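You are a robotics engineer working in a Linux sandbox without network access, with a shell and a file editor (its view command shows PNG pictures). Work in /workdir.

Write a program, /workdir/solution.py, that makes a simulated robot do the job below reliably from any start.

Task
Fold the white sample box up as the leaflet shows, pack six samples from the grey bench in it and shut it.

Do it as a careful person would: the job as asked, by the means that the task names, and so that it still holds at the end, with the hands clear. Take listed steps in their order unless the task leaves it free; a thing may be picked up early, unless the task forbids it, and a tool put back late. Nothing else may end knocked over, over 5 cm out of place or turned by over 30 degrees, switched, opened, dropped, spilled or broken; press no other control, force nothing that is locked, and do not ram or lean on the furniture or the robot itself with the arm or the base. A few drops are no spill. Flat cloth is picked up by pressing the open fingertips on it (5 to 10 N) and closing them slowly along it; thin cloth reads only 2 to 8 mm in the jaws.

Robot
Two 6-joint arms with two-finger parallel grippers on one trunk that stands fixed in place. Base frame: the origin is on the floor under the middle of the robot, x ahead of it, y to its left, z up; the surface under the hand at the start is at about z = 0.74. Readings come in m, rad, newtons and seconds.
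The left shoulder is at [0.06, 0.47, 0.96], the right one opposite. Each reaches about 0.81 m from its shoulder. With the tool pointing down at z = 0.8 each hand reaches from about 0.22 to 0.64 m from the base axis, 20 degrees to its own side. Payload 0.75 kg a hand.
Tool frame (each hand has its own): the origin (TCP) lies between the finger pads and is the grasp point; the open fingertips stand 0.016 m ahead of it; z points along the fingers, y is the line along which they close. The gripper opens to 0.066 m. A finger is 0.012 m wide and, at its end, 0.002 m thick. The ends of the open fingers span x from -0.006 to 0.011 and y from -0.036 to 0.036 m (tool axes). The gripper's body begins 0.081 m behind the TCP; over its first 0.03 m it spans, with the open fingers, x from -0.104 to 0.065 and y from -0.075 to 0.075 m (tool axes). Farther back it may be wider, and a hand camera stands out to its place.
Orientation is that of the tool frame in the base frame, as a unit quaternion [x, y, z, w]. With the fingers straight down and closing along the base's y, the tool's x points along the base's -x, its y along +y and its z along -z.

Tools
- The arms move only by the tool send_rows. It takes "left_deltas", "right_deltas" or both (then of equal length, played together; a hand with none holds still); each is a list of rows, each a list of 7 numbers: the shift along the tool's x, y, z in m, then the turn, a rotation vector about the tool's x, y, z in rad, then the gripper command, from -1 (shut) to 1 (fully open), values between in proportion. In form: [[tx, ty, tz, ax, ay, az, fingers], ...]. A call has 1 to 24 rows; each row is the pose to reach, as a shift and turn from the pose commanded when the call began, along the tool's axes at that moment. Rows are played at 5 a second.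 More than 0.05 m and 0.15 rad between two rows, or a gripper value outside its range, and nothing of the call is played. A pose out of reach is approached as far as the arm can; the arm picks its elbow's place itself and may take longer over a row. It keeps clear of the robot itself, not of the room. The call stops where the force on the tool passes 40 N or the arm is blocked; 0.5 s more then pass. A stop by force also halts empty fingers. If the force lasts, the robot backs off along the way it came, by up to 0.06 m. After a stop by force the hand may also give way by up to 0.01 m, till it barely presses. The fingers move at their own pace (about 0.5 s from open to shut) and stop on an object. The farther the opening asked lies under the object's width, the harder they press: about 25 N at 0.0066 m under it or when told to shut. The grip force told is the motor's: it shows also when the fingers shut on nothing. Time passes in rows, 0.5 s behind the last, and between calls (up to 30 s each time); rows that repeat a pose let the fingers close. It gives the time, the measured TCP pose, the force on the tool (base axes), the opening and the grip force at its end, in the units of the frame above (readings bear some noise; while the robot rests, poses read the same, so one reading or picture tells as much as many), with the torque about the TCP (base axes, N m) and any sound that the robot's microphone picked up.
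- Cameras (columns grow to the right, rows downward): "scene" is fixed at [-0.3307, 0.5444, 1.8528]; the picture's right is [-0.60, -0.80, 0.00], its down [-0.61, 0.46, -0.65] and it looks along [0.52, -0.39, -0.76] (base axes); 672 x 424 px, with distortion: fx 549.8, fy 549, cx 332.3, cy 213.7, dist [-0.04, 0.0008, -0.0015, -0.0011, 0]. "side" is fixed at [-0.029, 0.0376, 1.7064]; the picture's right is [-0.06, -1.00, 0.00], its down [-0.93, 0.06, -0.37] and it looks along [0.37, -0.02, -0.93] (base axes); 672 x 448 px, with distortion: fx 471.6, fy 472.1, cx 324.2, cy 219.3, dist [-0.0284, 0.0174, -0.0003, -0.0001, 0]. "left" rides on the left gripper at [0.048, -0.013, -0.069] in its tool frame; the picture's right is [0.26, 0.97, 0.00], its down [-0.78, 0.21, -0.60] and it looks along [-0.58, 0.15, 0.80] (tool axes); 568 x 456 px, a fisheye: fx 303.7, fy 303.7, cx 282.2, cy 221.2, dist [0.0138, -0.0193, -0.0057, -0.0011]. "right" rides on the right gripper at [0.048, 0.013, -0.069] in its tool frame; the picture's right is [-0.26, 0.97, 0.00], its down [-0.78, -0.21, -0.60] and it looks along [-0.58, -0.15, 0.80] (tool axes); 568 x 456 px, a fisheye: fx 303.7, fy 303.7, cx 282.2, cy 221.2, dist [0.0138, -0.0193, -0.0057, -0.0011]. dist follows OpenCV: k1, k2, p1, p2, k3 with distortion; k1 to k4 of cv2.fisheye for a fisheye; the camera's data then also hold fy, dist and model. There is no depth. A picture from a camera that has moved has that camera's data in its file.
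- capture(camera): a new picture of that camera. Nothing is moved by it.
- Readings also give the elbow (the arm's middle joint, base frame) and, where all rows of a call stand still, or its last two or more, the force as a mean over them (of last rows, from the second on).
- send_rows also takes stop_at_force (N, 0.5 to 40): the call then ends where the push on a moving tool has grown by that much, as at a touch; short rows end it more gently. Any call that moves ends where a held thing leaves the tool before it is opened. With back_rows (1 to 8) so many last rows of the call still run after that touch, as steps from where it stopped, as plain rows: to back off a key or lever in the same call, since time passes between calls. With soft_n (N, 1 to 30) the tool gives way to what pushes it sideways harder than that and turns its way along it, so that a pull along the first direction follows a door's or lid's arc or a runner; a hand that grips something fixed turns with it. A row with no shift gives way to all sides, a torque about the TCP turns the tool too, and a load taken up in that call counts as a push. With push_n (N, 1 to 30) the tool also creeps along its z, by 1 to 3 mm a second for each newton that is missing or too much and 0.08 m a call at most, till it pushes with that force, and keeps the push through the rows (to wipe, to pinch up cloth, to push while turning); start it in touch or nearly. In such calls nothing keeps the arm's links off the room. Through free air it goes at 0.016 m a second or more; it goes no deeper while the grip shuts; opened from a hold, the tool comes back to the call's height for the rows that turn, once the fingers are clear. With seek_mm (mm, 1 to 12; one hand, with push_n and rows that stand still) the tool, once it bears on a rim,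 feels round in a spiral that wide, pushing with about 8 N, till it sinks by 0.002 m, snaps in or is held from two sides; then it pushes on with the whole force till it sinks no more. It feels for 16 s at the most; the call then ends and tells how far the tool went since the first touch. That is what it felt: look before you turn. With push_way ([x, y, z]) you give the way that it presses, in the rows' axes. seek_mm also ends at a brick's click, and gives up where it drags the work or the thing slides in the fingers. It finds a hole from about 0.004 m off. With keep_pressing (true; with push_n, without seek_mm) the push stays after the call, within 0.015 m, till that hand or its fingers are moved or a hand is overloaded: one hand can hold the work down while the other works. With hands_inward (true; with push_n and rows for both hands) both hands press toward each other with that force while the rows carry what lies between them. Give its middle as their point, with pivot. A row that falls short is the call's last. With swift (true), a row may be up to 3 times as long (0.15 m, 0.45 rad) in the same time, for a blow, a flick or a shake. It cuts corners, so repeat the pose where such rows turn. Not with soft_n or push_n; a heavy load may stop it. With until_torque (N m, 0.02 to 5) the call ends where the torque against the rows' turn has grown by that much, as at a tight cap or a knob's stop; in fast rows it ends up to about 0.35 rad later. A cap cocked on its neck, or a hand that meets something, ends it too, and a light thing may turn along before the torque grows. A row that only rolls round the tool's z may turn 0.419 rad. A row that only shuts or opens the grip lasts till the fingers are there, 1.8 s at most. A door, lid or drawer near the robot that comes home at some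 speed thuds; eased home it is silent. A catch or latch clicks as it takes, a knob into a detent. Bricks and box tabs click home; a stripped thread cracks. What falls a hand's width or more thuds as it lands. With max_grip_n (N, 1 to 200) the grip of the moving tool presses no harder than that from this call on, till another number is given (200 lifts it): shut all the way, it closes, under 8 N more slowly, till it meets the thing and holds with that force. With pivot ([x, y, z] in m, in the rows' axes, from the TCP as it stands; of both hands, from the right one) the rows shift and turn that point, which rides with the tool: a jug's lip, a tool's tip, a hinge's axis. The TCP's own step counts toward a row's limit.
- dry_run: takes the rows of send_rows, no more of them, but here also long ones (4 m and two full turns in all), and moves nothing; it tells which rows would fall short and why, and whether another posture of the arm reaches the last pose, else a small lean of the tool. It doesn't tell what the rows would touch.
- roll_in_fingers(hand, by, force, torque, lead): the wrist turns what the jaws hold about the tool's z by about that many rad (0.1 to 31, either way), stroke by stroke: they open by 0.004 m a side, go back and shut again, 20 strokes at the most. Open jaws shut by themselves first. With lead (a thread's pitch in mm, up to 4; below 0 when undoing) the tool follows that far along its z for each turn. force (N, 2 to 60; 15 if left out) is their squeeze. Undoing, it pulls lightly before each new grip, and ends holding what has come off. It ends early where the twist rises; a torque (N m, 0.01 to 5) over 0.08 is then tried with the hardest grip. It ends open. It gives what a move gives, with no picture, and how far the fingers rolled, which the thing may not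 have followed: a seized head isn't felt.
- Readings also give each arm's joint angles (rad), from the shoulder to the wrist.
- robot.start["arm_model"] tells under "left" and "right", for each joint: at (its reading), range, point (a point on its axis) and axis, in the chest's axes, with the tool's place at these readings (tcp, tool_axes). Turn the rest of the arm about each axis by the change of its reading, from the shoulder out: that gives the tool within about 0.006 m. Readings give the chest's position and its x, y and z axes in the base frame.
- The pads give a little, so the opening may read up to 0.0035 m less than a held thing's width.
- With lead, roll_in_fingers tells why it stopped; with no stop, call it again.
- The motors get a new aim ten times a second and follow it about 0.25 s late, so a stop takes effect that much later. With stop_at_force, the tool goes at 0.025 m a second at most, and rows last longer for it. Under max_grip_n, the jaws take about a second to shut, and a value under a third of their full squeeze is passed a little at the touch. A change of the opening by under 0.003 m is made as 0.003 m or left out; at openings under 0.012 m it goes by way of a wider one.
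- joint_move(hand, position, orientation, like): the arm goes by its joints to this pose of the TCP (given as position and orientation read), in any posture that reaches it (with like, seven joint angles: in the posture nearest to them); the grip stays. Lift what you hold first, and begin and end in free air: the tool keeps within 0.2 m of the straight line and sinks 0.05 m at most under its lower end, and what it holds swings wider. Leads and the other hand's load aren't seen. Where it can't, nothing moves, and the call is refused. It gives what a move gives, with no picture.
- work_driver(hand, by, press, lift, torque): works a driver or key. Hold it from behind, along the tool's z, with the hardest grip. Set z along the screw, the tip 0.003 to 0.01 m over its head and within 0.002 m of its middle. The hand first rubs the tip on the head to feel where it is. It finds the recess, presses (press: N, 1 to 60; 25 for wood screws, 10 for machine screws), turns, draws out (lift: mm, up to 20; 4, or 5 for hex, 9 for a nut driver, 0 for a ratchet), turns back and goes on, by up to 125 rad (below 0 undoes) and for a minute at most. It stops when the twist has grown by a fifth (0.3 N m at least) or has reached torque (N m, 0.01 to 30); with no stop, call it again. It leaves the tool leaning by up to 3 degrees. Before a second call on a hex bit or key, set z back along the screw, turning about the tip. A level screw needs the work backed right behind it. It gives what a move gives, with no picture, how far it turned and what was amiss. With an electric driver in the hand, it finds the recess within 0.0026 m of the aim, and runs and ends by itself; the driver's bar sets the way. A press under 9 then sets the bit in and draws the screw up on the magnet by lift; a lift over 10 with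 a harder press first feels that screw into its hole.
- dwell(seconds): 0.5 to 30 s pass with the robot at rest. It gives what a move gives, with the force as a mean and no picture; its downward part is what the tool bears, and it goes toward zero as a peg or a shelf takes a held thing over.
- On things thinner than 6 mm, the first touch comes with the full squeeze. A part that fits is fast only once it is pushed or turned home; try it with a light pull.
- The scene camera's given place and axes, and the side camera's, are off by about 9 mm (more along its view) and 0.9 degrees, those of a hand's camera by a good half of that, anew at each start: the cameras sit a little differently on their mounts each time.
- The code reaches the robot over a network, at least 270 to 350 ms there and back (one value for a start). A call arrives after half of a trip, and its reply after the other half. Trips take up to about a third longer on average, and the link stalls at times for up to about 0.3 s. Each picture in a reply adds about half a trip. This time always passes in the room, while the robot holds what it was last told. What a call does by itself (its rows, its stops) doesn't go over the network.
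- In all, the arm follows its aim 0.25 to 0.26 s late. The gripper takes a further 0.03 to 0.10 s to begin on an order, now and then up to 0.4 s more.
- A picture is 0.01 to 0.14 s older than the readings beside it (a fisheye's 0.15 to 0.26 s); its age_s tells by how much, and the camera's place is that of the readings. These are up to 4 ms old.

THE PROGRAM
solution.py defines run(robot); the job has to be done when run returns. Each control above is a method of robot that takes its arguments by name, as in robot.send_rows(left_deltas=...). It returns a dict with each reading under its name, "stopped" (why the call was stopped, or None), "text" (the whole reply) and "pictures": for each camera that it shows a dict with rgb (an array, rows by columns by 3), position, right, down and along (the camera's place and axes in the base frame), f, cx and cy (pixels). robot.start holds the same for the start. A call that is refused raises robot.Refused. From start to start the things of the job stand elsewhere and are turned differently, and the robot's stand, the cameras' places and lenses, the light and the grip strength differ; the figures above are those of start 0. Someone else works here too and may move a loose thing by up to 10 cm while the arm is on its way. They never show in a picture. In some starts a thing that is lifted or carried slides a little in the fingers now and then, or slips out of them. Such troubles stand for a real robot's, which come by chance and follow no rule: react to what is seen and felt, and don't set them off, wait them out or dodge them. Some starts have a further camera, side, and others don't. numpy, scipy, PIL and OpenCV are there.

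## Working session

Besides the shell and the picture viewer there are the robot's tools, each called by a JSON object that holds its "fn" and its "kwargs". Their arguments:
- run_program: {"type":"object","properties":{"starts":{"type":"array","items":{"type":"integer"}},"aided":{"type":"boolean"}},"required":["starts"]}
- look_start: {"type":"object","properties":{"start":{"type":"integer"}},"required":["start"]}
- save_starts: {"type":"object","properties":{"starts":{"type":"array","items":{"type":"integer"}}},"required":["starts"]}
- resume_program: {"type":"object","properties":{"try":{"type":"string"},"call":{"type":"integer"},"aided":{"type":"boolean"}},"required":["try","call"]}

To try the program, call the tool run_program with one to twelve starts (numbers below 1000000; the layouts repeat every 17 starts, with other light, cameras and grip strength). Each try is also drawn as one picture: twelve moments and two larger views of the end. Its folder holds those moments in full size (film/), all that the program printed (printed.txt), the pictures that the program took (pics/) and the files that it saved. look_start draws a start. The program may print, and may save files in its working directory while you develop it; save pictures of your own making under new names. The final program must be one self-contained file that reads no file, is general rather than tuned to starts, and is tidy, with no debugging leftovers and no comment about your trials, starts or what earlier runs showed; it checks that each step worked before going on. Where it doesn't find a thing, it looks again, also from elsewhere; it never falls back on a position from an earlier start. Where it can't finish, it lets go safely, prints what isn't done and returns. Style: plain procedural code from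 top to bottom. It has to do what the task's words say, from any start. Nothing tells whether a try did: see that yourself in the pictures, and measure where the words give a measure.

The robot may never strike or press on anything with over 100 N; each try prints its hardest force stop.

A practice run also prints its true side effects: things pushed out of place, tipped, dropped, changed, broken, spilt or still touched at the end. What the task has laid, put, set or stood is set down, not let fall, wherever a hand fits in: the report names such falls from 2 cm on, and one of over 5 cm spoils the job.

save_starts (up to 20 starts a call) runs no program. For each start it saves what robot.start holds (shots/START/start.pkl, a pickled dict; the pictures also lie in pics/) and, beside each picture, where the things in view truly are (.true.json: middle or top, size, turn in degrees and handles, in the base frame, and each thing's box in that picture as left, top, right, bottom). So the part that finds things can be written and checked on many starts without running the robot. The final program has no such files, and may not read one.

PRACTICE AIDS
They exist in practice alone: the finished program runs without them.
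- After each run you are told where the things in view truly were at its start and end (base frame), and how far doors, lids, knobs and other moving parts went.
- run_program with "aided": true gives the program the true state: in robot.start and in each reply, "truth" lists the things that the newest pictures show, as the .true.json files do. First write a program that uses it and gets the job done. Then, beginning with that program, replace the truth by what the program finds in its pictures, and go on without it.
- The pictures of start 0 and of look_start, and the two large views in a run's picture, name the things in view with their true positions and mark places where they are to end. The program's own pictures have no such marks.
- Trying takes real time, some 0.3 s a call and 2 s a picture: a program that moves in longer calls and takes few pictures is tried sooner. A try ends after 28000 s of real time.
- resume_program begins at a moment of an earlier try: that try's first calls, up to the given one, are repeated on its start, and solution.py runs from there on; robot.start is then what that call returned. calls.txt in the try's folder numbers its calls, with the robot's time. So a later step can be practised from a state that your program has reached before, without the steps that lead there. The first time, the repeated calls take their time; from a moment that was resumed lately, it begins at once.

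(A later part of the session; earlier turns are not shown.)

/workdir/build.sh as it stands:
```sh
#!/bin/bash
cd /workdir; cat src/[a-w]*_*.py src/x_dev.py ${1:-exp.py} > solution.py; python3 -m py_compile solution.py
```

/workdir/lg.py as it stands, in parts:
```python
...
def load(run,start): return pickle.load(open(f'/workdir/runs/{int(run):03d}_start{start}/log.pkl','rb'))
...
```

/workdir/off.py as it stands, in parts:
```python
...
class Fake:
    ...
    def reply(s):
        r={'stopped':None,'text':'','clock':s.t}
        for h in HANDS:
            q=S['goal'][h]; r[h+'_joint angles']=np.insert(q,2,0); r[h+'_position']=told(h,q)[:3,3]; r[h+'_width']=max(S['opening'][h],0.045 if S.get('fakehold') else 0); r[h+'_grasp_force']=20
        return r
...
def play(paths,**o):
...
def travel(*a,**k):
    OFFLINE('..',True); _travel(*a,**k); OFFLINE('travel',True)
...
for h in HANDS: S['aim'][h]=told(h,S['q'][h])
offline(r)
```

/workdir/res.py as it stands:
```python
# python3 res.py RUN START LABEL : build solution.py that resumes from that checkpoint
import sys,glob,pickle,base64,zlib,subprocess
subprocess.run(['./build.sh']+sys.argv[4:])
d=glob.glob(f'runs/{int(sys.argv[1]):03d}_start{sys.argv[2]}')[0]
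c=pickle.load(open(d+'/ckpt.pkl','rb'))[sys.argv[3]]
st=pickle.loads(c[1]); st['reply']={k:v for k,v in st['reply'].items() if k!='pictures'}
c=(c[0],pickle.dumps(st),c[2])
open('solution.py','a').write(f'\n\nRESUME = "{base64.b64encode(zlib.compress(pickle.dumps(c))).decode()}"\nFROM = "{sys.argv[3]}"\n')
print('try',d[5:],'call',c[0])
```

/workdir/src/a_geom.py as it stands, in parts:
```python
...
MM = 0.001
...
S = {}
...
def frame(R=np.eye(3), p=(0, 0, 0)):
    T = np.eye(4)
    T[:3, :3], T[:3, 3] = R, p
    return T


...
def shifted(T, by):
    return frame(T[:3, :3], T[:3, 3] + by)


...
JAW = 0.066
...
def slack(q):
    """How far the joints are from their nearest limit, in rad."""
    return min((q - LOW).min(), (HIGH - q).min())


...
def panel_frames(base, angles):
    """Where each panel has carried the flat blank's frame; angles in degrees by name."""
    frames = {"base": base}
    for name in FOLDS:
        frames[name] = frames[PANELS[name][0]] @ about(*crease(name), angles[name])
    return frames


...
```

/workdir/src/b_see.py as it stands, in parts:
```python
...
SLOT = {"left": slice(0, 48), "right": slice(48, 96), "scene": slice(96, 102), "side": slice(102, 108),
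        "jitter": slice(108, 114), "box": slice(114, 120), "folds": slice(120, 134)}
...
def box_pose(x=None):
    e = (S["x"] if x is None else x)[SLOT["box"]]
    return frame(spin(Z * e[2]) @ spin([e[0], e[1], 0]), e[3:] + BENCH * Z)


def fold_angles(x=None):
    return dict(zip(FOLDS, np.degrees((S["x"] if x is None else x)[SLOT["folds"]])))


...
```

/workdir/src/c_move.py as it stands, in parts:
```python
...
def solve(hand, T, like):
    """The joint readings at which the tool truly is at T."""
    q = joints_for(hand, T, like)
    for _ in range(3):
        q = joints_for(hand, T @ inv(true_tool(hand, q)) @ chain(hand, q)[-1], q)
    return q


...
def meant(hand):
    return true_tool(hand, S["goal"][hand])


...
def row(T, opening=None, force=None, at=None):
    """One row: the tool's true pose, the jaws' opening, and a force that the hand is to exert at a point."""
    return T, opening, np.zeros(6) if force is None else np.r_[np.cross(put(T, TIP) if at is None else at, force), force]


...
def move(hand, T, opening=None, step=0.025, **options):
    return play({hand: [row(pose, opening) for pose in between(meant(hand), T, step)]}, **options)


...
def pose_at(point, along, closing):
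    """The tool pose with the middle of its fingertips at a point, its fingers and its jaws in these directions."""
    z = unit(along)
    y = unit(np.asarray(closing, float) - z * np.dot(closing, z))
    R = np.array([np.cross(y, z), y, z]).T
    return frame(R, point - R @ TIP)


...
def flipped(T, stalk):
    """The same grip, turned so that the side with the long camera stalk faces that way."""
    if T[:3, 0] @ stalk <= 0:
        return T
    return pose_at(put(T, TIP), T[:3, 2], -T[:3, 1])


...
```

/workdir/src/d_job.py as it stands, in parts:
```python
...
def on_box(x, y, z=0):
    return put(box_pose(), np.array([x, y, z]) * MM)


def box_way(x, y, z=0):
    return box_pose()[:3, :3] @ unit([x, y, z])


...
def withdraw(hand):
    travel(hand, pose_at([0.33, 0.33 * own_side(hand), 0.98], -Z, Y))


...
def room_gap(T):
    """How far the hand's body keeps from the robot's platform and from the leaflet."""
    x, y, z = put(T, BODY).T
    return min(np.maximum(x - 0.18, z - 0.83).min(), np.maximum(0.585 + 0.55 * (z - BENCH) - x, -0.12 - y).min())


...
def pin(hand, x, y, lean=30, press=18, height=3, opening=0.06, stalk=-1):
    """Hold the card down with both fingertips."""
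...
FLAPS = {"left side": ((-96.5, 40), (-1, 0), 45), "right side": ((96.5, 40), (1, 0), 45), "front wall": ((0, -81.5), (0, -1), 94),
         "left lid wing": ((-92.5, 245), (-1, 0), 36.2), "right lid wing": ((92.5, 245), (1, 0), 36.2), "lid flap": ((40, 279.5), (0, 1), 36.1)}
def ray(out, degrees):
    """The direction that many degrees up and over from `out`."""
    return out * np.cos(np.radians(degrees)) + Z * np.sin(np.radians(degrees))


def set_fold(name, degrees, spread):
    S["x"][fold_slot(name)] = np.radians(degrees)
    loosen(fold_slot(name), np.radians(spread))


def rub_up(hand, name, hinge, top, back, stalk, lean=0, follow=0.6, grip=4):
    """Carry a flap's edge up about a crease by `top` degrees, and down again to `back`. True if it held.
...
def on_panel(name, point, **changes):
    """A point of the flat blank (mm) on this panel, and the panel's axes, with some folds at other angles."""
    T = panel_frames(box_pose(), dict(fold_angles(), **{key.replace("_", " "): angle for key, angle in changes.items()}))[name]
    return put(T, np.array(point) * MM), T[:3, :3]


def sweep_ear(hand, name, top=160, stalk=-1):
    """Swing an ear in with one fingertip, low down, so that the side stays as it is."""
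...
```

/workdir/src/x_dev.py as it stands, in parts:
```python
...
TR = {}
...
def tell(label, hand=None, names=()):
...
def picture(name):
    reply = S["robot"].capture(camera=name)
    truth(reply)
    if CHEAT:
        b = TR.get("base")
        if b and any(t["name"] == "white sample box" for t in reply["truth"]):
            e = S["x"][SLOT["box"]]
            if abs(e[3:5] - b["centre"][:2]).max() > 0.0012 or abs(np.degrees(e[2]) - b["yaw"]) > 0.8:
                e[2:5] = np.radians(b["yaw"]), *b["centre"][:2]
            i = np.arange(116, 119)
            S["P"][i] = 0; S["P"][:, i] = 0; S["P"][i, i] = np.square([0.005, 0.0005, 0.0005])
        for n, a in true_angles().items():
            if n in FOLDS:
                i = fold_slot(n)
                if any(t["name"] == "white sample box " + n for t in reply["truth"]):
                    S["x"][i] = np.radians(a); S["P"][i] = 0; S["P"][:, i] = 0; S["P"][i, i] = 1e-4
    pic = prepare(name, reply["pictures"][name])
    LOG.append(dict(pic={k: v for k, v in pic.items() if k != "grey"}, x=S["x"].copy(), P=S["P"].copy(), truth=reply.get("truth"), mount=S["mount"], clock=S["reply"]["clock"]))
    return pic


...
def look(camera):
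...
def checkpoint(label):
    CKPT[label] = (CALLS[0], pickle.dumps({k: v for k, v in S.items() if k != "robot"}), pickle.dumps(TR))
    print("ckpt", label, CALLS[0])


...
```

{"fn": "resume_program", "kwargs": {"try": "051_start7", "call": 391, "aided": true}}

```text
start 7: the program ran to its end; ended at 1146 s after 16 calls; force stops 0; side effects: none; picture: runs/053_start7/film.png
truly, at the start (base frame, m): white sample box middle [0.389, 0.145, 0.741], turned 8.0 degrees; sample middle [0.488, -0.149, 0.749], turned -88.0 degrees; white sample box inside top [0.389, 0.146, 0.743], turned 8.0 degrees; sample middle [0.519, -0.224, 0.749], turned -82.0 degrees; sample middle [0.422, -0.239, 0.749], turned -78.0 degrees; sample middle [0.321, -0.248, 0.749], turned -67.0 degrees; sample middle [0.405, -0.112, 0.749], turned -96.0 degrees; sample middle [0.318, -0.102, 0.749], turned -119.0 degrees; white sample box front wall middle [0.403, 0.041, 0.741], turned to -0.0 degrees (shut 90.0, open 0.0); white sample box left front ear middle [0.285, 0.023, 0.741], turned to -0.0 degrees (shut 90.0, open 0.0); white sample box wall top middle [0.406, 0.016, 0.741], turned to -0.0 degrees (shut 90.0, open 0.0); white sample box inner wall middle [0.41, -0.01, 0.741], turned to 0.0 degrees (shut 90.0, open 0.0); white sample box left side middle [0.271, 0.129, 0.741], turned to 0.0 degrees (shut 90.0, open 0.0); white sample box right front ear middle [0.521, 0.054, 0.741], turned to -0.0 degrees (shut 90.0, open 0.0); white sample box back wall middle [0.375, 0.248, 0.741], turned to -0.0 degrees (shut 90.0, open 0.0); white sample box right side middle [0.507, 0.16, 0.741], turned to 0.0 degrees (shut 90.0, open 0.0)
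truly, at the end (base frame, m): white sample box middle [0.404, -0.109, 0.741], turned 0.0 degrees; sample middle [0.591, -0.37, 0.749], turned -179.0 degrees; sample middle [0.511, -0.37, 0.749], turned 179.0 degrees; sample middle [0.43, -0.371, 0.749], turned -177.0 degrees; sample middle [0.349, -0.372, 0.749], turned -178.0 degrees; sample middle [0.59, -0.294, 0.749], turned 179.0 degrees; sample middle [0.509, -0.294, 0.749], turned -179.0 degrees; white sample box lid middle [0.404, -0.018, 0.85], turned to 54.8 degrees (shut 90.0, open 0.0); white sample box wall top middle [0.404, -0.187, 0.786], turned to 90.7 degrees (shut 90.0, open 0.0); white sample box lid flap middle [0.404, -0.056, 0.919], turned to 90.8 degrees (shut 90.0, open 0.0); white sample box front wall middle [0.404, -0.19, 0.764], turned to 89.3 degrees (shut 90.0, open 0.0); white sample box left lid wing middle [0.312, -0.036, 0.849], turned to 87.5 degrees (shut 90.0, open 0.0); white sample box right lid wing middle [0.496, -0.036, 0.848], turned to 90.2 degrees (shut 90.0, open 0.0); white sample box back wall middle [0.404, -0.012, 0.759], turned to 50.4 degrees (shut 90.0, open 0.0); white sample box left back ear middle [0.333, -0.03, 0.764], turned to 88.3 degrees (shut 90.0, open 0.0); white sample box right back ear middle [0.476, -0.03, 0.764], turned to 88.1 degrees (shut 90.0, open 0.0)
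truly, parts that move: white sample box front wall turns from 90 (shut) to 0 (open) degrees: -0 at the start, -0 to 89.3 on the way, 89.3 at the end; white sample box left front ear turns from 90 (shut) to 0 (open) degrees: -0 at the start, -0 to -0 on the way, -0 at the end; white sample box wall top turns from 90 (shut) to 0 (open) degrees: -0 at the start, -0 to 90.8 on the way, 90.7 at the end; white sample box inner wall turns from 90 (shut) to 0 (open) degrees: 0 at the start, 0 to 88.4 on the way, 88.4 at the end; white sample box left side turns from 90 (shut) to 0 (open) degrees: 0 at the start, 0 to 89.7 on the way, 89.7 at the end; white sample box right front ear turns from 90 (shut) to 0 (open) degrees: -0 at the start, -0 to -0 on the way, -0 at the end; white sample box back wall turns from 90 (shut) to 0 (open) degrees: -0 at the start, -0 to 90.6 on the way, 50.4 at the end; white sample box right side turns from 90 (shut) to 0 (open) degrees: 0 at the start, 0 to 89.4 on the way, 89.4 at the end
915s right off: box 405,-103,1 ls=90 fw=89 bw=89 lfe?=90 lbe?=90 wt=91 iw=88 rs?=89 l=85 rbe?=88 llw=88 rlw=90 rfe?=90 lf=93 |r 0,-103,91 lag 0.2,2.1,0.3 w59.8 g0 F8,4,-4
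919s pressed: box 405,-103,1 l=92 |r -2,-61,43 lag -2.3,-3.4,-7.4 w60.0 g1 F3,2,15
923s left off: box 405,-103,1 bw=91 lf=91 |r -2,-61,43 lag -2.4,-3.5,-7.4 w60.0 g1 F4,2,15
925s hard: box 405,-103,1  |r -2,-62,43 lag -2.3,-3.5,-7.7 w60.0 g1 F5,2,25
1110s held: box 404,-104,1 lf=88 |r -3,-63,43 lag -3.4,-4.9,-8.0 w59.8 g0 F1,1,26
1111s right off: box 403,-104,1 bw=87 l=86 lf=90 |r -2,-58,71 lag -2.2,-0.0,0.1 w59.8 g1 F0,-0,-4
1114s clear: box 404,-109,0 bw=50 l=55 |r 1,-196,83 lag 0.6,1.0,-1.0 w59.8 g0 F8,2,-4
1129s 15 s: box 404,-109,0 bw=50 l=55
1145s 15 s: box 404,-109,0 bw=50 l=55
1145s end: box 404,-109,0 
ckpt end 407
```

```bash
cd /workdir
python3 - <<'EOF'
import pickle,glob
for run in (37,38):
    L=pickle.load(open(glob.glob(f'runs/{run:03d}_*')[0]+'/log.pkl','rb'))
    last=None
    for e in L:
        r=e.get('r') or e
        d={''.join(w[0] for w in t['name'][17:].split()):round(t['now'],1) for t in r.get('truth') or [] if 'now' in t and any(k in t['name'] for k in ('side','ear'))}
        s=' '.join(f"{k}={d.get(k,'-')}" for k in ('ls','lfe','lbe','rs','rfe','rbe'))
        if s!=last: print(run,round(r['clock']),s)
        last=s
EOF
```

```text
37 296 ls=15.7 lfe=0.1 lbe=0.0 rs=- rfe=- rbe=-
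37 303 ls=15.7 lfe=0.1 lbe=0.0 rs=- rfe=0.0 rbe=-
37 305 ls=15.7 lfe=0.1 lbe=0.0 rs=20.6 rfe=0.0 rbe=-
37 311 ls=15.7 lfe=0.1 lbe=- rs=20.6 rfe=0.0 rbe=0.0
37 319 ls=- lfe=0.1 lbe=- rs=91.6 rfe=0.0 rbe=0.0
37 322 ls=- lfe=0.1 lbe=- rs=134.8 rfe=-0.8 rbe=-0.8
37 323 ls=- lfe=0.1 lbe=- rs=138.0 rfe=-6.1 rbe=-6.0
37 324 ls=- lfe=0.1 lbe=- rs=142.9 rfe=-17.1 rbe=-17.1
37 326 ls=- lfe=0.1 lbe=- rs=147.3 rfe=-28.7 rbe=-28.7
37 327 ls=- lfe=0.1 lbe=- rs=153.1 rfe=-49.4 rbe=-49.4
37 328 ls=- lfe=0.1 lbe=- rs=160.9 rfe=-78.4 rbe=-78.3
37 328 ls=- lfe=0.1 lbe=- rs=161.0 rfe=-78.7 rbe=-78.6
37 331 ls=- lfe=0.1 lbe=- rs=91.2 rfe=-39.4 rbe=-39.4
37 333 ls=15.7 lfe=0.1 lbe=- rs=90.9 rfe=-39.4 rbe=-39.4
37 336 ls=15.7 lfe=0.1 lbe=0.0 rs=90.9 rfe=-39.4 rbe=-
37 341 ls=91.6 lfe=0.1 lbe=0.0 rs=- rfe=-39.4 rbe=-
37 344 ls=132.1 lfe=0.0 lbe=0.0 rs=- rfe=-39.4 rbe=-
37 345 ls=137.8 lfe=-5.4 lbe=-5.4 rs=- rfe=-39.4 rbe=-
37 346 ls=143.3 lfe=-17.6 lbe=-17.6 rs=- rfe=-39.4 rbe=-
37 348 ls=148.1 lfe=-31.2 lbe=-31.2 rs=- rfe=-39.4 rbe=-
37 349 ls=158.1 lfe=-66.9 lbe=-66.9 rs=- rfe=-39.4 rbe=-
37 350 ls=160.3 lfe=-76.4 lbe=-76.4 rs=- rfe=-39.4 rbe=-
37 350 ls=160.4 lfe=-76.7 lbe=-76.7 rs=- rfe=-39.4 rbe=-
37 353 ls=90.7 lfe=-38.3 lbe=-38.3 rs=90.9 rfe=-39.4 rbe=-
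37 355 ls=90.6 lfe=-38.3 lbe=-38.3 rs=90.9 rfe=-39.4 rbe=-
38 357 ls=90.6 lfe=-38.3 lbe=-38.3 rs=90.9 rfe=-39.4 rbe=-
38 362 ls=90.6 lfe=-38.3 lbe=-38.3 rs=90.9 rfe=- rbe=-
38 368 ls=90.6 lfe=- lbe=-38.3 rs=90.9 rfe=- rbe=-39.4
38 376 ls=90.2 lfe=- lbe=-38.3 rs=90.5 rfe=- rbe=-39.4
38 392 ls=90.2 lfe=-38.2 lbe=-38.3 rs=90.5 rfe=- rbe=-39.4
38 397 ls=90.7 lfe=60.9 lbe=-38.3 rs=90.5 rfe=- rbe=-
38 400 ls=86.0 lfe=149.8 lbe=-38.3 rs=90.5 rfe=- rbe=-
38 403 ls=84.1 lfe=78.5 lbe=-38.3 rs=90.5 rfe=- rbe=-
38 405 ls=84.1 lfe=- lbe=-38.3 rs=90.5 rfe=-39.3 rbe=-39.4
38 410 ls=84.1 lfe=78.1 lbe=- rs=82.8 rfe=65.0 rbe=-
38 414 ls=84.1 lfe=78.1 lbe=- rs=82.7 rfe=144.6 rbe=-
38 416 ls=84.1 lfe=78.1 lbe=- rs=81.6 rfe=76.1 rbe=-
38 420 ls=84.1 lfe=78.1 lbe=- rs=81.6 rfe=75.4 rbe=-
38 434 ls=84.1 lfe=78.1 lbe=- rs=81.8 rfe=75.4 rbe=-
```

```bash
cd /workdir
python3 - <<'EOF'
s=open('/workdir/src/x_dev.py').read()
s=s.replace('''                if any(t["name"] == "white sample box " + n for t in reply["truth"]):''','''                if any(t["name"] == "white sample box " + n for t in reply["truth"]) or TR[n]["clock"] == S["reply"]["clock"]:''')
open('/workdir/src/x_dev.py','w').write(s)
EOF
cat > exp.py <<'EOF'


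CHEAT = True


def folded(name, **changes):
    """The frame of a panel, with some folds at other angles."""
    return panel_frames(box_pose(), dict(fold_angles(), **{key.replace("_", " "): angle for key, angle in changes.items()}))[name]


def stages(*stops, step=5):
    """Even steps through a list of tuples of angles."""
    return [p for a, b in zip(stops, stops[1:]) for p in np.linspace(a, b, int(abs(np.subtract(b, a)).max() / step) + 2)[1:]]


def lid_push(wall, lid, s, force=0.0, gap=0.0, x=-20):
    spot, axes = on_panel("lid", (x, 126.5 + s, 0), back_wall=wall, lid=lid)
    phi = wall + lid
    e = np.interp(phi, [60, 180], [35, 52])
    T = flipped(pose_at(spot, -ray(box_way(0, 1), e), box_way(1, 0)), -Y)
    T = shifted(T, -axes[:, 2] * (gap + 0.005 * abs(np.cos(np.radians(phi - e)))))
    return row(T, 0.05, axes[:, 2] * force)


def raise_lid():
    FLAPS["lid flap"] = ((-30, 279.5), (0, 1), 36.1)
    for _ in range(3):
        if rub_up("left", "lid flap", (0, 81.5), 58, 22, X, follow=0.45):
            break
    set_fold("back wall", 22, 5)
    checkpoint("lifted")
    T = lid_push(10, 0, 160)[0]
    travel("left", shifted(T, box_way(0, 0.8, 0.2) * 0.08), 0.05, height=0.17)
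    tell("before")
    move("left", T, step=0.012)
    play({"left": [lid_push(*p, 2) for p in stages((10, 0, 160), (40, 0, 140), (70, 2, 115), (90, 8, 110), (90, 14, 110))]})
    tell("up", "left")
    play({"left": [lid_push(*p) for p in stages((90, 14, 110), (60, 0, 120), (28, 0, 165))]})
    move("left", shifted(meant("left"), box_way(0, 1) * 0.07))
    set_fold("back wall", 42, 5)
    set_fold("lid", 2, 3)
    tell("rest")


def bend_in_air(name, spot, along, stalk, stops):
    """Take a flap of the raised lid by its faces and carry it through (back wall, flap) angles."""
    G = pose_at(np.array([*spot, 1.5]) * MM, along, Z * stalk)

    def grip(wall, angle, back=0.0):
        return folded(name, back_wall=wall, **{name: angle}) @ G @ frame(p=-Z * back)

    now = fold_angles()
    travel("left", grip(now["back wall"], now[name], 0.05), 0.05, height=0.22)
    look("left")
    now = fold_angles()
    first = now["back wall"], now[name]
    play({"left": [row(grip(*first, back)) for back in (0.05, 0.04, 0.03, 0.02, 0.01, 0, 0)] + [row(grip(*first), 0)] * 4})
    tell("gripped", "left")
    play({"left": [row(grip(*p)) for p in stages(first, *stops[:-1])]})
    tell("bent", "left")
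    play({"left": [row(grip(*p)) for p in stages(*stops[-2:])] + [row(grip(*stops[-1]), 0.025)] * 3 + [row(grip(*stops[-1], back)) for back in (0.015, 0.03, 0.05)]})
    set_fold("back wall", stops[-1][0], 4)
    set_fold(name, stops[-1][1], 4)
    tell("rest", "left")


def experiment(robot):
    if FROM == "back":
        if "right" not in S["pins"]:
            S["pins"]["right"] = S["aim"]["right"], 2 * S["opening"]["right"] / JAW - 1
        for name in ("left back ear", "right back ear"):
            sweep_ear("left", name, 168, 1)
        checkpoint("ears")
    if FROM in ("back", "ears"):
        raise_lid()
        checkpoint("raised")
    bend_in_air("left lid wing", (-115.5, 251), (0.4, -0.9, 0), A[0], ((42, 102), (42, 55)))
    bend_in_air("right lid wing", (115.5, 251), (-0.4, -0.9, 0), A[1], ((38, 102), (42, 55)))
    checkpoint("wings")
    bend_in_air("lid flap", (-30, 301), (0, -1, 0), A[2], ((28, 108), (42, 60)))
    travel("left", pose_at(on_box(-20, 330, 220), -Z, X))
    picture("scene")
    tell("end")


A = [1, 1, 1]


def offline(robot):
    global FROM
    FROM = "ears"
    A[:] = map(int, sys.argv[3:6])
    S["x"][SLOT["box"]] = [0, 0, 0, float(sys.argv[6]), -0.055, 0]
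    withdraw("left"); withdraw("right")
    for name in ("front wall", "wall top", "inner wall", "left side", "right side", "left front ear", "right front ear", "left back ear", "right back ear"):
        set_fold(name, 90, 2)
    pin("right", 0, -76, 0, 22, 48, stalk=1)
    S["fakehold"] = 1
    experiment(robot)
EOF
grep -h "back" runs/042_start7/printed.txt | tail -3
python3 off.py exp.py v 1 1 1 0.41 | tail -n +4; python3 off.py exp.py v -1 -1 -1 0.41 | tail -16
```

```text
526s right back ear 150: box 416,-48,3 ls?=90 fw=89 lfe?=90 lbe=74 wt=85 iw=94 rs=89 rbe=149 rfe=90 |l 46,46,30 lag 10.3,-1.2,14.9 w50.4 g0 F-10,11,2
534s back ears: box 416,-48,3 ls=90 fw=89 lfe?=90 lbe=74 wt=85 iw=94 rs=89 rbe=77 rfe=90
ckpt back 229
  13 ..           slack 0.53r2 pitch 1.02r miss -0r bench 123r room 155r hands 364 box 83r fing 28r
  18 travel       slack 0.79l2 pitch 0.69l miss -0l bench 105l room 131l hands 243 box 104l fing 54l
  31 pressed      slack 0.69l2 pitch 0.61l miss -0l bench 75l room 138l hands 243 box 74l fing 25l
  36 third        slack 0.70l2 pitch 0.61l miss -0l bench 75l room 139l hands 217 box 74l fing 27l
  41 rub 58       slack 0.48l5 pitch 1.03l miss -0l bench 168l room 139l hands 125 box 166l fing 119l
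  50 rest         slack 0.57l5 pitch 0.99l miss -0l bench 160l room 138l hands 140 box 159l fing 111l
  65 travel       slack 0.42l6 pitch 1.04l miss -0l bench 43l room 132l hands 220 box 109l fing 62l
  79 up           slack 0.41l6 pitch 0.67l miss -0l bench 24l room 135l hands 77 box 31l fing 3l
  91 rest         slack 0.57l6 pitch 0.69l miss -0l bench 87l room 135l hands 93 box 36l fing 9l
 105 travel       slack 0.24l6 pitch 0.12l miss -0l bench 105l room 57l hands 265 box 83l fing 64l
 111 gripped      slack 0.44l3 pitch 0.26l miss -0l bench 115l room 44l hands 224 box 33l fing 14l
 121 bent         slack 0.57l3 pitch 0.03l miss -0l bench 121l room 42l hands 180 box 24l fing 14l
 129 rest         slack 0.88l3 pitch 0.38l miss -0l bench 172l room 86l hands 180 box 24l fing 18l
 140 travel       slack 0.01l6 pitch 0.57l miss -0l bench 149l room 41l hands 188 box 93l fing 64l
 146 gripped      slack -0.06l6 pitch 1.60l miss -0l bench 117l room 41l hands 224 box 59l fing 14l
 156 bent         slack -0.07l6 pitch 0.88l miss -0l bench 121l room 46l hands 208 box 30l fing 2l
 164 rest         slack 0.38l2 pitch 0.94l miss -0l bench 170l room 79l hands 207 box 33l fing 3l
 172 travel       slack 0.13l6 pitch 0.96l miss -0l bench 198l room 100l hands 242 box 110l fing 64l
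 178 gripped      slack 0.23l6 pitch 0.84l miss -0l bench 163l room 117l hands 243 box 60l fing 12l
 189 bent         slack -0.09l6 pitch 0.81l miss -0l bench 119l room 93l hands 107 box 43l fing 3l
 197 rest         slack 0.33l5 pitch 1.45l miss -0l bench 131l room 93l hands 113 box 50l fing 6l
 205 travel       slack 0.58l5 pitch 1.32l miss -0l bench 275l room 188l hands 161 box 109l fing 61l
  65 travel       slack 0.42l6 pitch 1.04l miss -0l bench 43l room 132l hands 220 box 109l fing 62l
  79 up           slack 0.41l6 pitch 0.67l miss -0l bench 24l room 135l hands 77 box 31l fing 3l
  91 rest         slack 0.57l6 pitch 0.69l miss -0l bench 87l room 135l hands 93 box 36l fing 9l
 105 travel       slack 0.45l3 pitch 0.14l miss -0l bench 105l room 59l hands 265 box 107l fing 64l
 111 gripped      slack 0.23l4 pitch 0.26l miss -0l bench 117l room 47l hands 224 box 59l fing 14l
 121 bent         slack 0.21l4 pitch 0.04l miss -0l bench 122l room 44l hands 197 box 36l fing 14l
 130 rest         slack 0.87l3 pitch 0.37l miss -0l bench 175l room 85l hands 197 box 40l fing 17l
 140 travel       slack 0.01l3 pitch 0.57l miss -1l bench 147l room -8l hands 181 box 83l fing 64l
 146 gripped      slack 0.11l2 pitch 1.62l miss -0l bench 115l room -8l hands 224 box 33l fing 14l
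 157 bent         slack 0.16l2 pitch 0.88l miss -0l bench 120l room -1l hands 197 box 18l fing 4l
 165 rest         slack 0.35l2 pitch 0.95l miss -0l bench 167l room 76l hands 194 box 19l fing 7l
 173 travel       slack 0.35l2 pitch 0.97l miss -0l bench 198l room 97l hands 242 box 93l fing 64l
 179 gripped      slack 1.01l2 pitch 0.85l miss -0l bench 163l room 139l hands 243 box 60l fing 12l
 189 bent         slack 0.28l5 pitch 0.82l miss -0l bench 119l room 139l hands 107 box 28l fing 3l
 198 rest         slack 0.32l5 pitch 1.46l miss -0l bench 131l room 139l hands 113 box 32l fing 6l
 205 travel       slack 0.57l5 pitch 1.32l miss -0l bench 275l room 188l hands 161 box 110l fing 61l
```

```bash
cd /workdir && cat > tmp/s1.py <<'EOF'
import sys; sys.argv=['off.py','exp.py']
src=open('off.py').read().replace('offline(r)','')
exec(src)
def test(hand,poses):
    q=None; sl=9; pt=9; rg=9; jump=0
    for T in poses:
        q2=solve(hand,T,q); 
        if q is not None: jump=max(jump,abs(q2-q).max())
        q=q2
        sl=min(sl,slack(q)); pt=min(pt,abs(q[4])); rg=min(rg,room_gap(T))
    return f"slack {sl:.2f} pitch {pt:.2f} room {rg*1000:.0f} jump {jump:.2f}"
for bx,by in((0.41,-0.055),(0.395,-0.055),(0.40,-0.11)):
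  S["x"][SLOT["box"]] = [0, 0, 0, bx, by, 0]
  for name,sx in(("left lid wing",-1),("right lid wing",1)):
    for psi in (14,35):
      for wall in (42,62):
        for st in (1,-1):
            G=pose_at(np.array([sx*117.5,251,1.5])*MM,(-sx*np.sin(np.radians(psi)),-np.cos(np.radians(psi)),0),Z*st)
            P=[folded(name,back_wall=42,**{name:0})@G@frame(p=-Z*0.05)]+[folded(name,back_wall=w,**{name:a})@G for w,a in stages((42,0),(wall,30),(wall,102),(42,55))]
            r=test('left',P)
            if float(r.split()[1])>0.2 and float(r.split()[3])>0.15: print(bx,by,name,psi,wall,st,r)
EOF
python3 tmp/s1.py
```

```text
0.41 -0.055 left lid wing 14 42 -1 slack 0.51 pitch 0.32 room 49 jump 0.29
0.41 -0.055 left lid wing 14 62 1 slack 0.22 pitch 0.23 room 56 jump 5.59
0.41 -0.055 left lid wing 14 62 -1 slack 0.51 pitch 0.24 room 60 jump 0.64
0.41 -0.055 left lid wing 35 42 1 slack 0.36 pitch 0.25 room 28 jump 0.34
0.41 -0.055 left lid wing 35 62 1 slack 0.36 pitch 0.35 room 34 jump 0.52
0.41 -0.055 right lid wing 14 42 -1 slack 0.35 pitch 0.89 room 13 jump 0.10
0.395 -0.055 left lid wing 14 42 -1 slack 0.47 pitch 0.30 room 42 jump 0.32
0.395 -0.055 left lid wing 14 62 1 slack 0.28 pitch 0.20 room 45 jump 5.50
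0.395 -0.055 left lid wing 14 62 -1 slack 0.47 pitch 0.21 room 52 jump 0.72
0.395 -0.055 left lid wing 35 42 1 slack 0.34 pitch 0.28 room 19 jump 0.30
0.395 -0.055 left lid wing 35 62 1 slack 0.34 pitch 0.38 room 26 jump 0.48
0.395 -0.055 right lid wing 14 42 -1 slack 0.40 pitch 0.86 room 28 jump 0.10
0.395 -0.055 right lid wing 14 62 -1 slack 0.24 pitch 1.16 room 30 jump 0.17
0.4 -0.11 left lid wing 14 42 -1 slack 0.62 pitch 0.22 room 43 jump 0.26
0.4 -0.11 left lid wing 14 62 -1 slack 0.39 pitch 0.16 room 56 jump 0.84
0.4 -0.11 left lid wing 35 42 1 slack 0.53 pitch 0.33 room 21 jump 0.24
0.4 -0.11 left lid wing 35 62 1 slack 0.48 pitch 0.40 room 26 jump 0.43
0.4 -0.11 right lid wing 14 42 -1 slack 0.30 pitch 0.87 room 23 jump 0.09
```

```bash
cd /workdir && python3 - <<'EOF'
s=open('/workdir/exp.py').read()
s=s.replace('(-115.5, 251), (0.4, -0.9, 0)','(-117.5, 250), (0.24, -0.97, 0)').replace('(115.5, 251), (-0.4, -0.9, 0), A[1], ((38, 102)','(117.5, 250), (-0.24, -0.97, 0), A[1], ((42, 102)').replace('A = [1, 1, 1]','A = [-1, -1, -1]')
open('/workdir/exp.py','w').write(s)
EOF
python3 off.py exp.py v -1 -1 -1 0.416 | tail -13; python3 res.py 42 7 back
```

```text
 102 travel       slack 0.56l3 pitch 0.42l miss -0l bench 105l room 66l hands 262 box 95l fing 55l
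 109 gripped      slack 0.56l3 pitch 0.41l miss -0l bench 122l room 56l hands 223 box 48l fing 12l
 119 bent         slack 0.66l3 pitch 0.30l miss -0l bench 127l room 56l hands 208 box 31l fing 5l
 127 rest         slack 0.83l3 pitch 0.42l miss -0l bench 161l room 76l hands 208 box 32l fing 8l
 136 travel       slack 0.36l2 pitch 0.58l miss -0l bench 155l room 13l hands 217 box 72l fing 55l
 142 gripped      slack 0.32l2 pitch 1.36l miss -0l bench 121l room 6l hands 223 box 22l fing 12l
 152 bent         slack 0.32l2 pitch 0.92l miss -0l bench 126l room 10l hands 203 box 16l fing 12l
 160 rest         slack 0.45l2 pitch 0.95l miss -0l bench 159l room 76l hands 203 box 17l fing 14l
 168 travel       slack 0.52l2 pitch 0.98l miss -0l bench 198l room 101l hands 247 box 83l fing 55l
 174 gripped      slack 0.99l2 pitch 0.86l miss -0l bench 163l room 145l hands 243 box 60l fing 12l
 184 bent         slack 0.27l5 pitch 0.83l miss -0l bench 119l room 145l hands 107 box 28l fing 3l
 193 rest         slack 0.32l5 pitch 1.47l miss -0l bench 131l room 145l hands 113 box 32l fing 6l
 200 travel       slack 0.56l5 pitch 1.32l miss -0l bench 275l room 188l hands 161 box 110l fing 61l
try 042_start7 call 229
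```

{"fn": "resume_program", "kwargs": {"try": "042_start7", "call": 229, "aided": true}}

```text
start 7: the program crashed; ended at 637 s after 50 calls; force stops 0; side effects: none; picture: runs/054_start7/film.png
truly, at the start (base frame, m): white sample box middle [0.389, 0.145, 0.741], turned 8.0 degrees; sample middle [0.488, -0.149, 0.749], turned -88.0 degrees; white sample box inside top [0.389, 0.146, 0.743], turned 8.0 degrees; sample middle [0.519, -0.224, 0.749], turned -82.0 degrees; sample middle [0.422, -0.239, 0.749], turned -78.0 degrees; sample middle [0.321, -0.248, 0.749], turned -67.0 degrees; sample middle [0.405, -0.112, 0.749], turned -96.0 degrees; sample middle [0.318, -0.102, 0.749], turned -119.0 degrees; white sample box front wall middle [0.403, 0.041, 0.741], turned to -0.0 degrees (shut 90.0, open 0.0); white sample box left front ear middle [0.285, 0.023, 0.741], turned to -0.0 degrees (shut 90.0, open 0.0); white sample box wall top middle [0.406, 0.016, 0.741], turned to -0.0 degrees (shut 90.0, open 0.0); white sample box inner wall middle [0.41, -0.01, 0.741], turned to 0.0 degrees (shut 90.0, open 0.0); white sample box left side middle [0.271, 0.129, 0.741], turned to 0.0 degrees (shut 90.0, open 0.0); white sample box right front ear middle [0.521, 0.054, 0.741], turned to -0.0 degrees (shut 90.0, open 0.0); white sample box back wall middle [0.375, 0.248, 0.741], turned to -0.0 degrees (shut 90.0, open 0.0); white sample box right side middle [0.507, 0.16, 0.741], turned to 0.0 degrees (shut 90.0, open 0.0)
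truly, at the end (base frame, m): white sample box middle [0.437, -0.177, 0.741], turned 7.0 degrees; sample middle [0.591, -0.37, 0.749], turned -179.0 degrees; white sample box inside top [0.437, -0.175, 0.743], turned 7.0 degrees; sample middle [0.511, -0.37, 0.749], turned 179.0 degrees; sample middle [0.43, -0.371, 0.749], turned -177.0 degrees; sample middle [0.349, -0.372, 0.749], turned -178.0 degrees; sample middle [0.59, -0.294, 0.749], turned 179.0 degrees; sample middle [0.509, -0.294, 0.749], turned -179.0 degrees; white sample box left back ear middle [0.355, -0.101, 0.764], turned to 73.6 degrees (shut 90.0, open 0.0); white sample box left lid wing middle [0.303, 0.015, 0.742], turned to 0.0 degrees (shut 90.0, open 0.0); white sample box back wall middle [0.424, -0.073, 0.741], turned to -0.0 degrees (shut 90.0, open 0.0); white sample box right back ear middle [0.498, -0.085, 0.764], turned to 76.8 degrees (shut 90.0, open 0.0); white sample box left side middle [0.341, -0.189, 0.764], turned to 90.3 degrees (shut 90.0, open 0.0); white sample box lid flap middle [0.401, 0.119, 0.742], turned to -0.0 degrees (shut 90.0, open 0.0); white sample box right side middle [0.533, -0.165, 0.764], turned to 88.9 degrees (shut 90.0, open 0.0); white sample box wall top middle [0.447, -0.255, 0.787], turned to 85.3 degrees (shut 90.0, open 0.0)
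truly, parts that move: white sample box front wall turns from 90 (shut) to 0 (open) degrees: -0 at the start, -0 to 91.2 on the way, 89.4 at the end; white sample box left front ear turns from 90 (shut) to 0 (open) degrees: -0 at the start, -76.7 to 149.8 on the way, 89.6 at the end; white sample box wall top turns from 90 (shut) to 0 (open) degrees: -0 at the start, -0.3 to 98.4 on the way, 85.3 at the end; white sample box inner wall turns from 90 (shut) to 0 (open) degrees: 0 at the start, -0.1 to 113.2 on the way, 93.8 at the end; white sample box left side turns from 90 (shut) to 0 (open) degrees: 0 at the start, 0 to 160.4 on the way, 90.3 at the end; white sample box right front ear turns from 90 (shut) to 0 (open) degrees: -0 at the start, -78.7 to 144.6 on the way, 89.6 at the end; white sample box back wall turns from 90 (shut) to 0 (open) degrees: -0 at the start, -0.2 to 1 on the way, -0 at the end; white sample box right side turns from 90 (shut) to 0 (open) degrees: 0 at the start, 0 to 161 on the way, 88.9 at the end
138,5  |l -35,268,77 lag -5.0,-11.0,0.5 w0.0 g26 F0,2,-5
574s rub 58: box 430,-138,5  |l -35,268,77 lag -5.0,-11.0,0.5 w0.0 g26 F0,2,-5
576s rest: box 430,-138,5  |l -31,279,95 lag -1.0,-0.3,-1.6 w65.8 g0 F-0,1,-5
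586s pressed: box 433,-155,6  |l -33,286,3 lag -2.6,-5.7,0.4 w14.7 g1 F0,3,24
589s third: box 434,-160,6  |l -37,270,75 lag -6.7,-9.3,-1.5 w0.0 g22 F-1,1,-5
589s rub 58: box 434,-160,6  |l -37,270,75 lag -6.7,-9.3,-1.5 w0.0 g22 F-1,1,-5
590s rest: box 434,-160,6  |l -31,279,97 lag -1.1,-0.2,-0.2 w65.8 g0 F-1,1,-5
602s pressed: box 436,-174,7  |l -33,288,4 lag -3.2,-4.3,0.5 w14.7 g2 F1,3,25
605s third: box 437,-177,7  |l -35,269,79 lag -5.0,-10.3,1.9 w0.0 g26 F-5,7,-0
605s rub 58: box 437,-177,7  |l -35,269,79 lag -5.0,-10.3,1.9 w0.0 g26 F-5,7,-0
606s rest: box 437,-177,7  |l -28,279,96 lag 1.7,0.6,-1.4 w66.0 g0 F-0,1,-4
ckpt lifted 269
614s before: box 437,-177,7 
621s up: box 437,-177,7  |l -4,68,151 lag 16.2,8.9,-3.1 w50.1 g1 F-6,16,-1
627s rest: box 437,-177,7 
ckpt raised 275
   ## left hand out of reach, approached as far as the arm can: row 5 (row 5: the arm would meet the robot's body; short by 0.024 m and 0.105 rad)
   ## the left wrist leant on something, up to 18 N
   ## stopped in row 6 (left hand): the arm was blocked; the commanded pose is now the measured one
637s STOP: box 437,-177,7  |l -132,284,47 lag -14.1,34.2,46.4 w49.9 g0 F1,1,-8 |r -4,63,88 lag 4.7,7.3,20.1 w60.5 g0 F2,2,-1
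ckpt end 279
Traceback (most recent call last):
  File "solution.py", line 1237, in run
    experiment(robot)
    ~~~~~~~~~~^^^^^^^
  File "solution.py", line 1338, in experiment
    bend_in_air("left lid wing", (-117.5, 250), (0.24, -0.97, 0), A[0], ((42, 102), (42, 55)))
    ~~~~~~~~~~~^^^^^^^^^^^^^^^^^^^^^^^^^^^^^^^^^^^^^^^^^^^^^^^^^^^^^^^^^^^^^^^^^^^^^^^^^^^^^^^
  File "solution.py", line 1318, in bend_in_air
    play({"left": [row(grip(*first, back)) for back in (0.05, 0.04, 0.03, 0.02, 0.01, 0, 0)] + [row(grip(*first), 0)] * 4})
    ~~~~^^^^^^^^^^^^^^^^^^^^^^^^^^^^^^^^^^^^^^^^^^^^^^^^^^^^^^^^^^^^^^^^^^^^^^^^^^^^^^^^^^^^^^^^^^^^^^^^^^^^^^^^^^^^^^^^^^^
  File "solution.py", line 616, in play
    reply = note(S["robot"].send_rows(**rows, **options))
  File "solution.py", line 1147, in note
    raise RuntimeError("stop")
RuntimeError: stop
```

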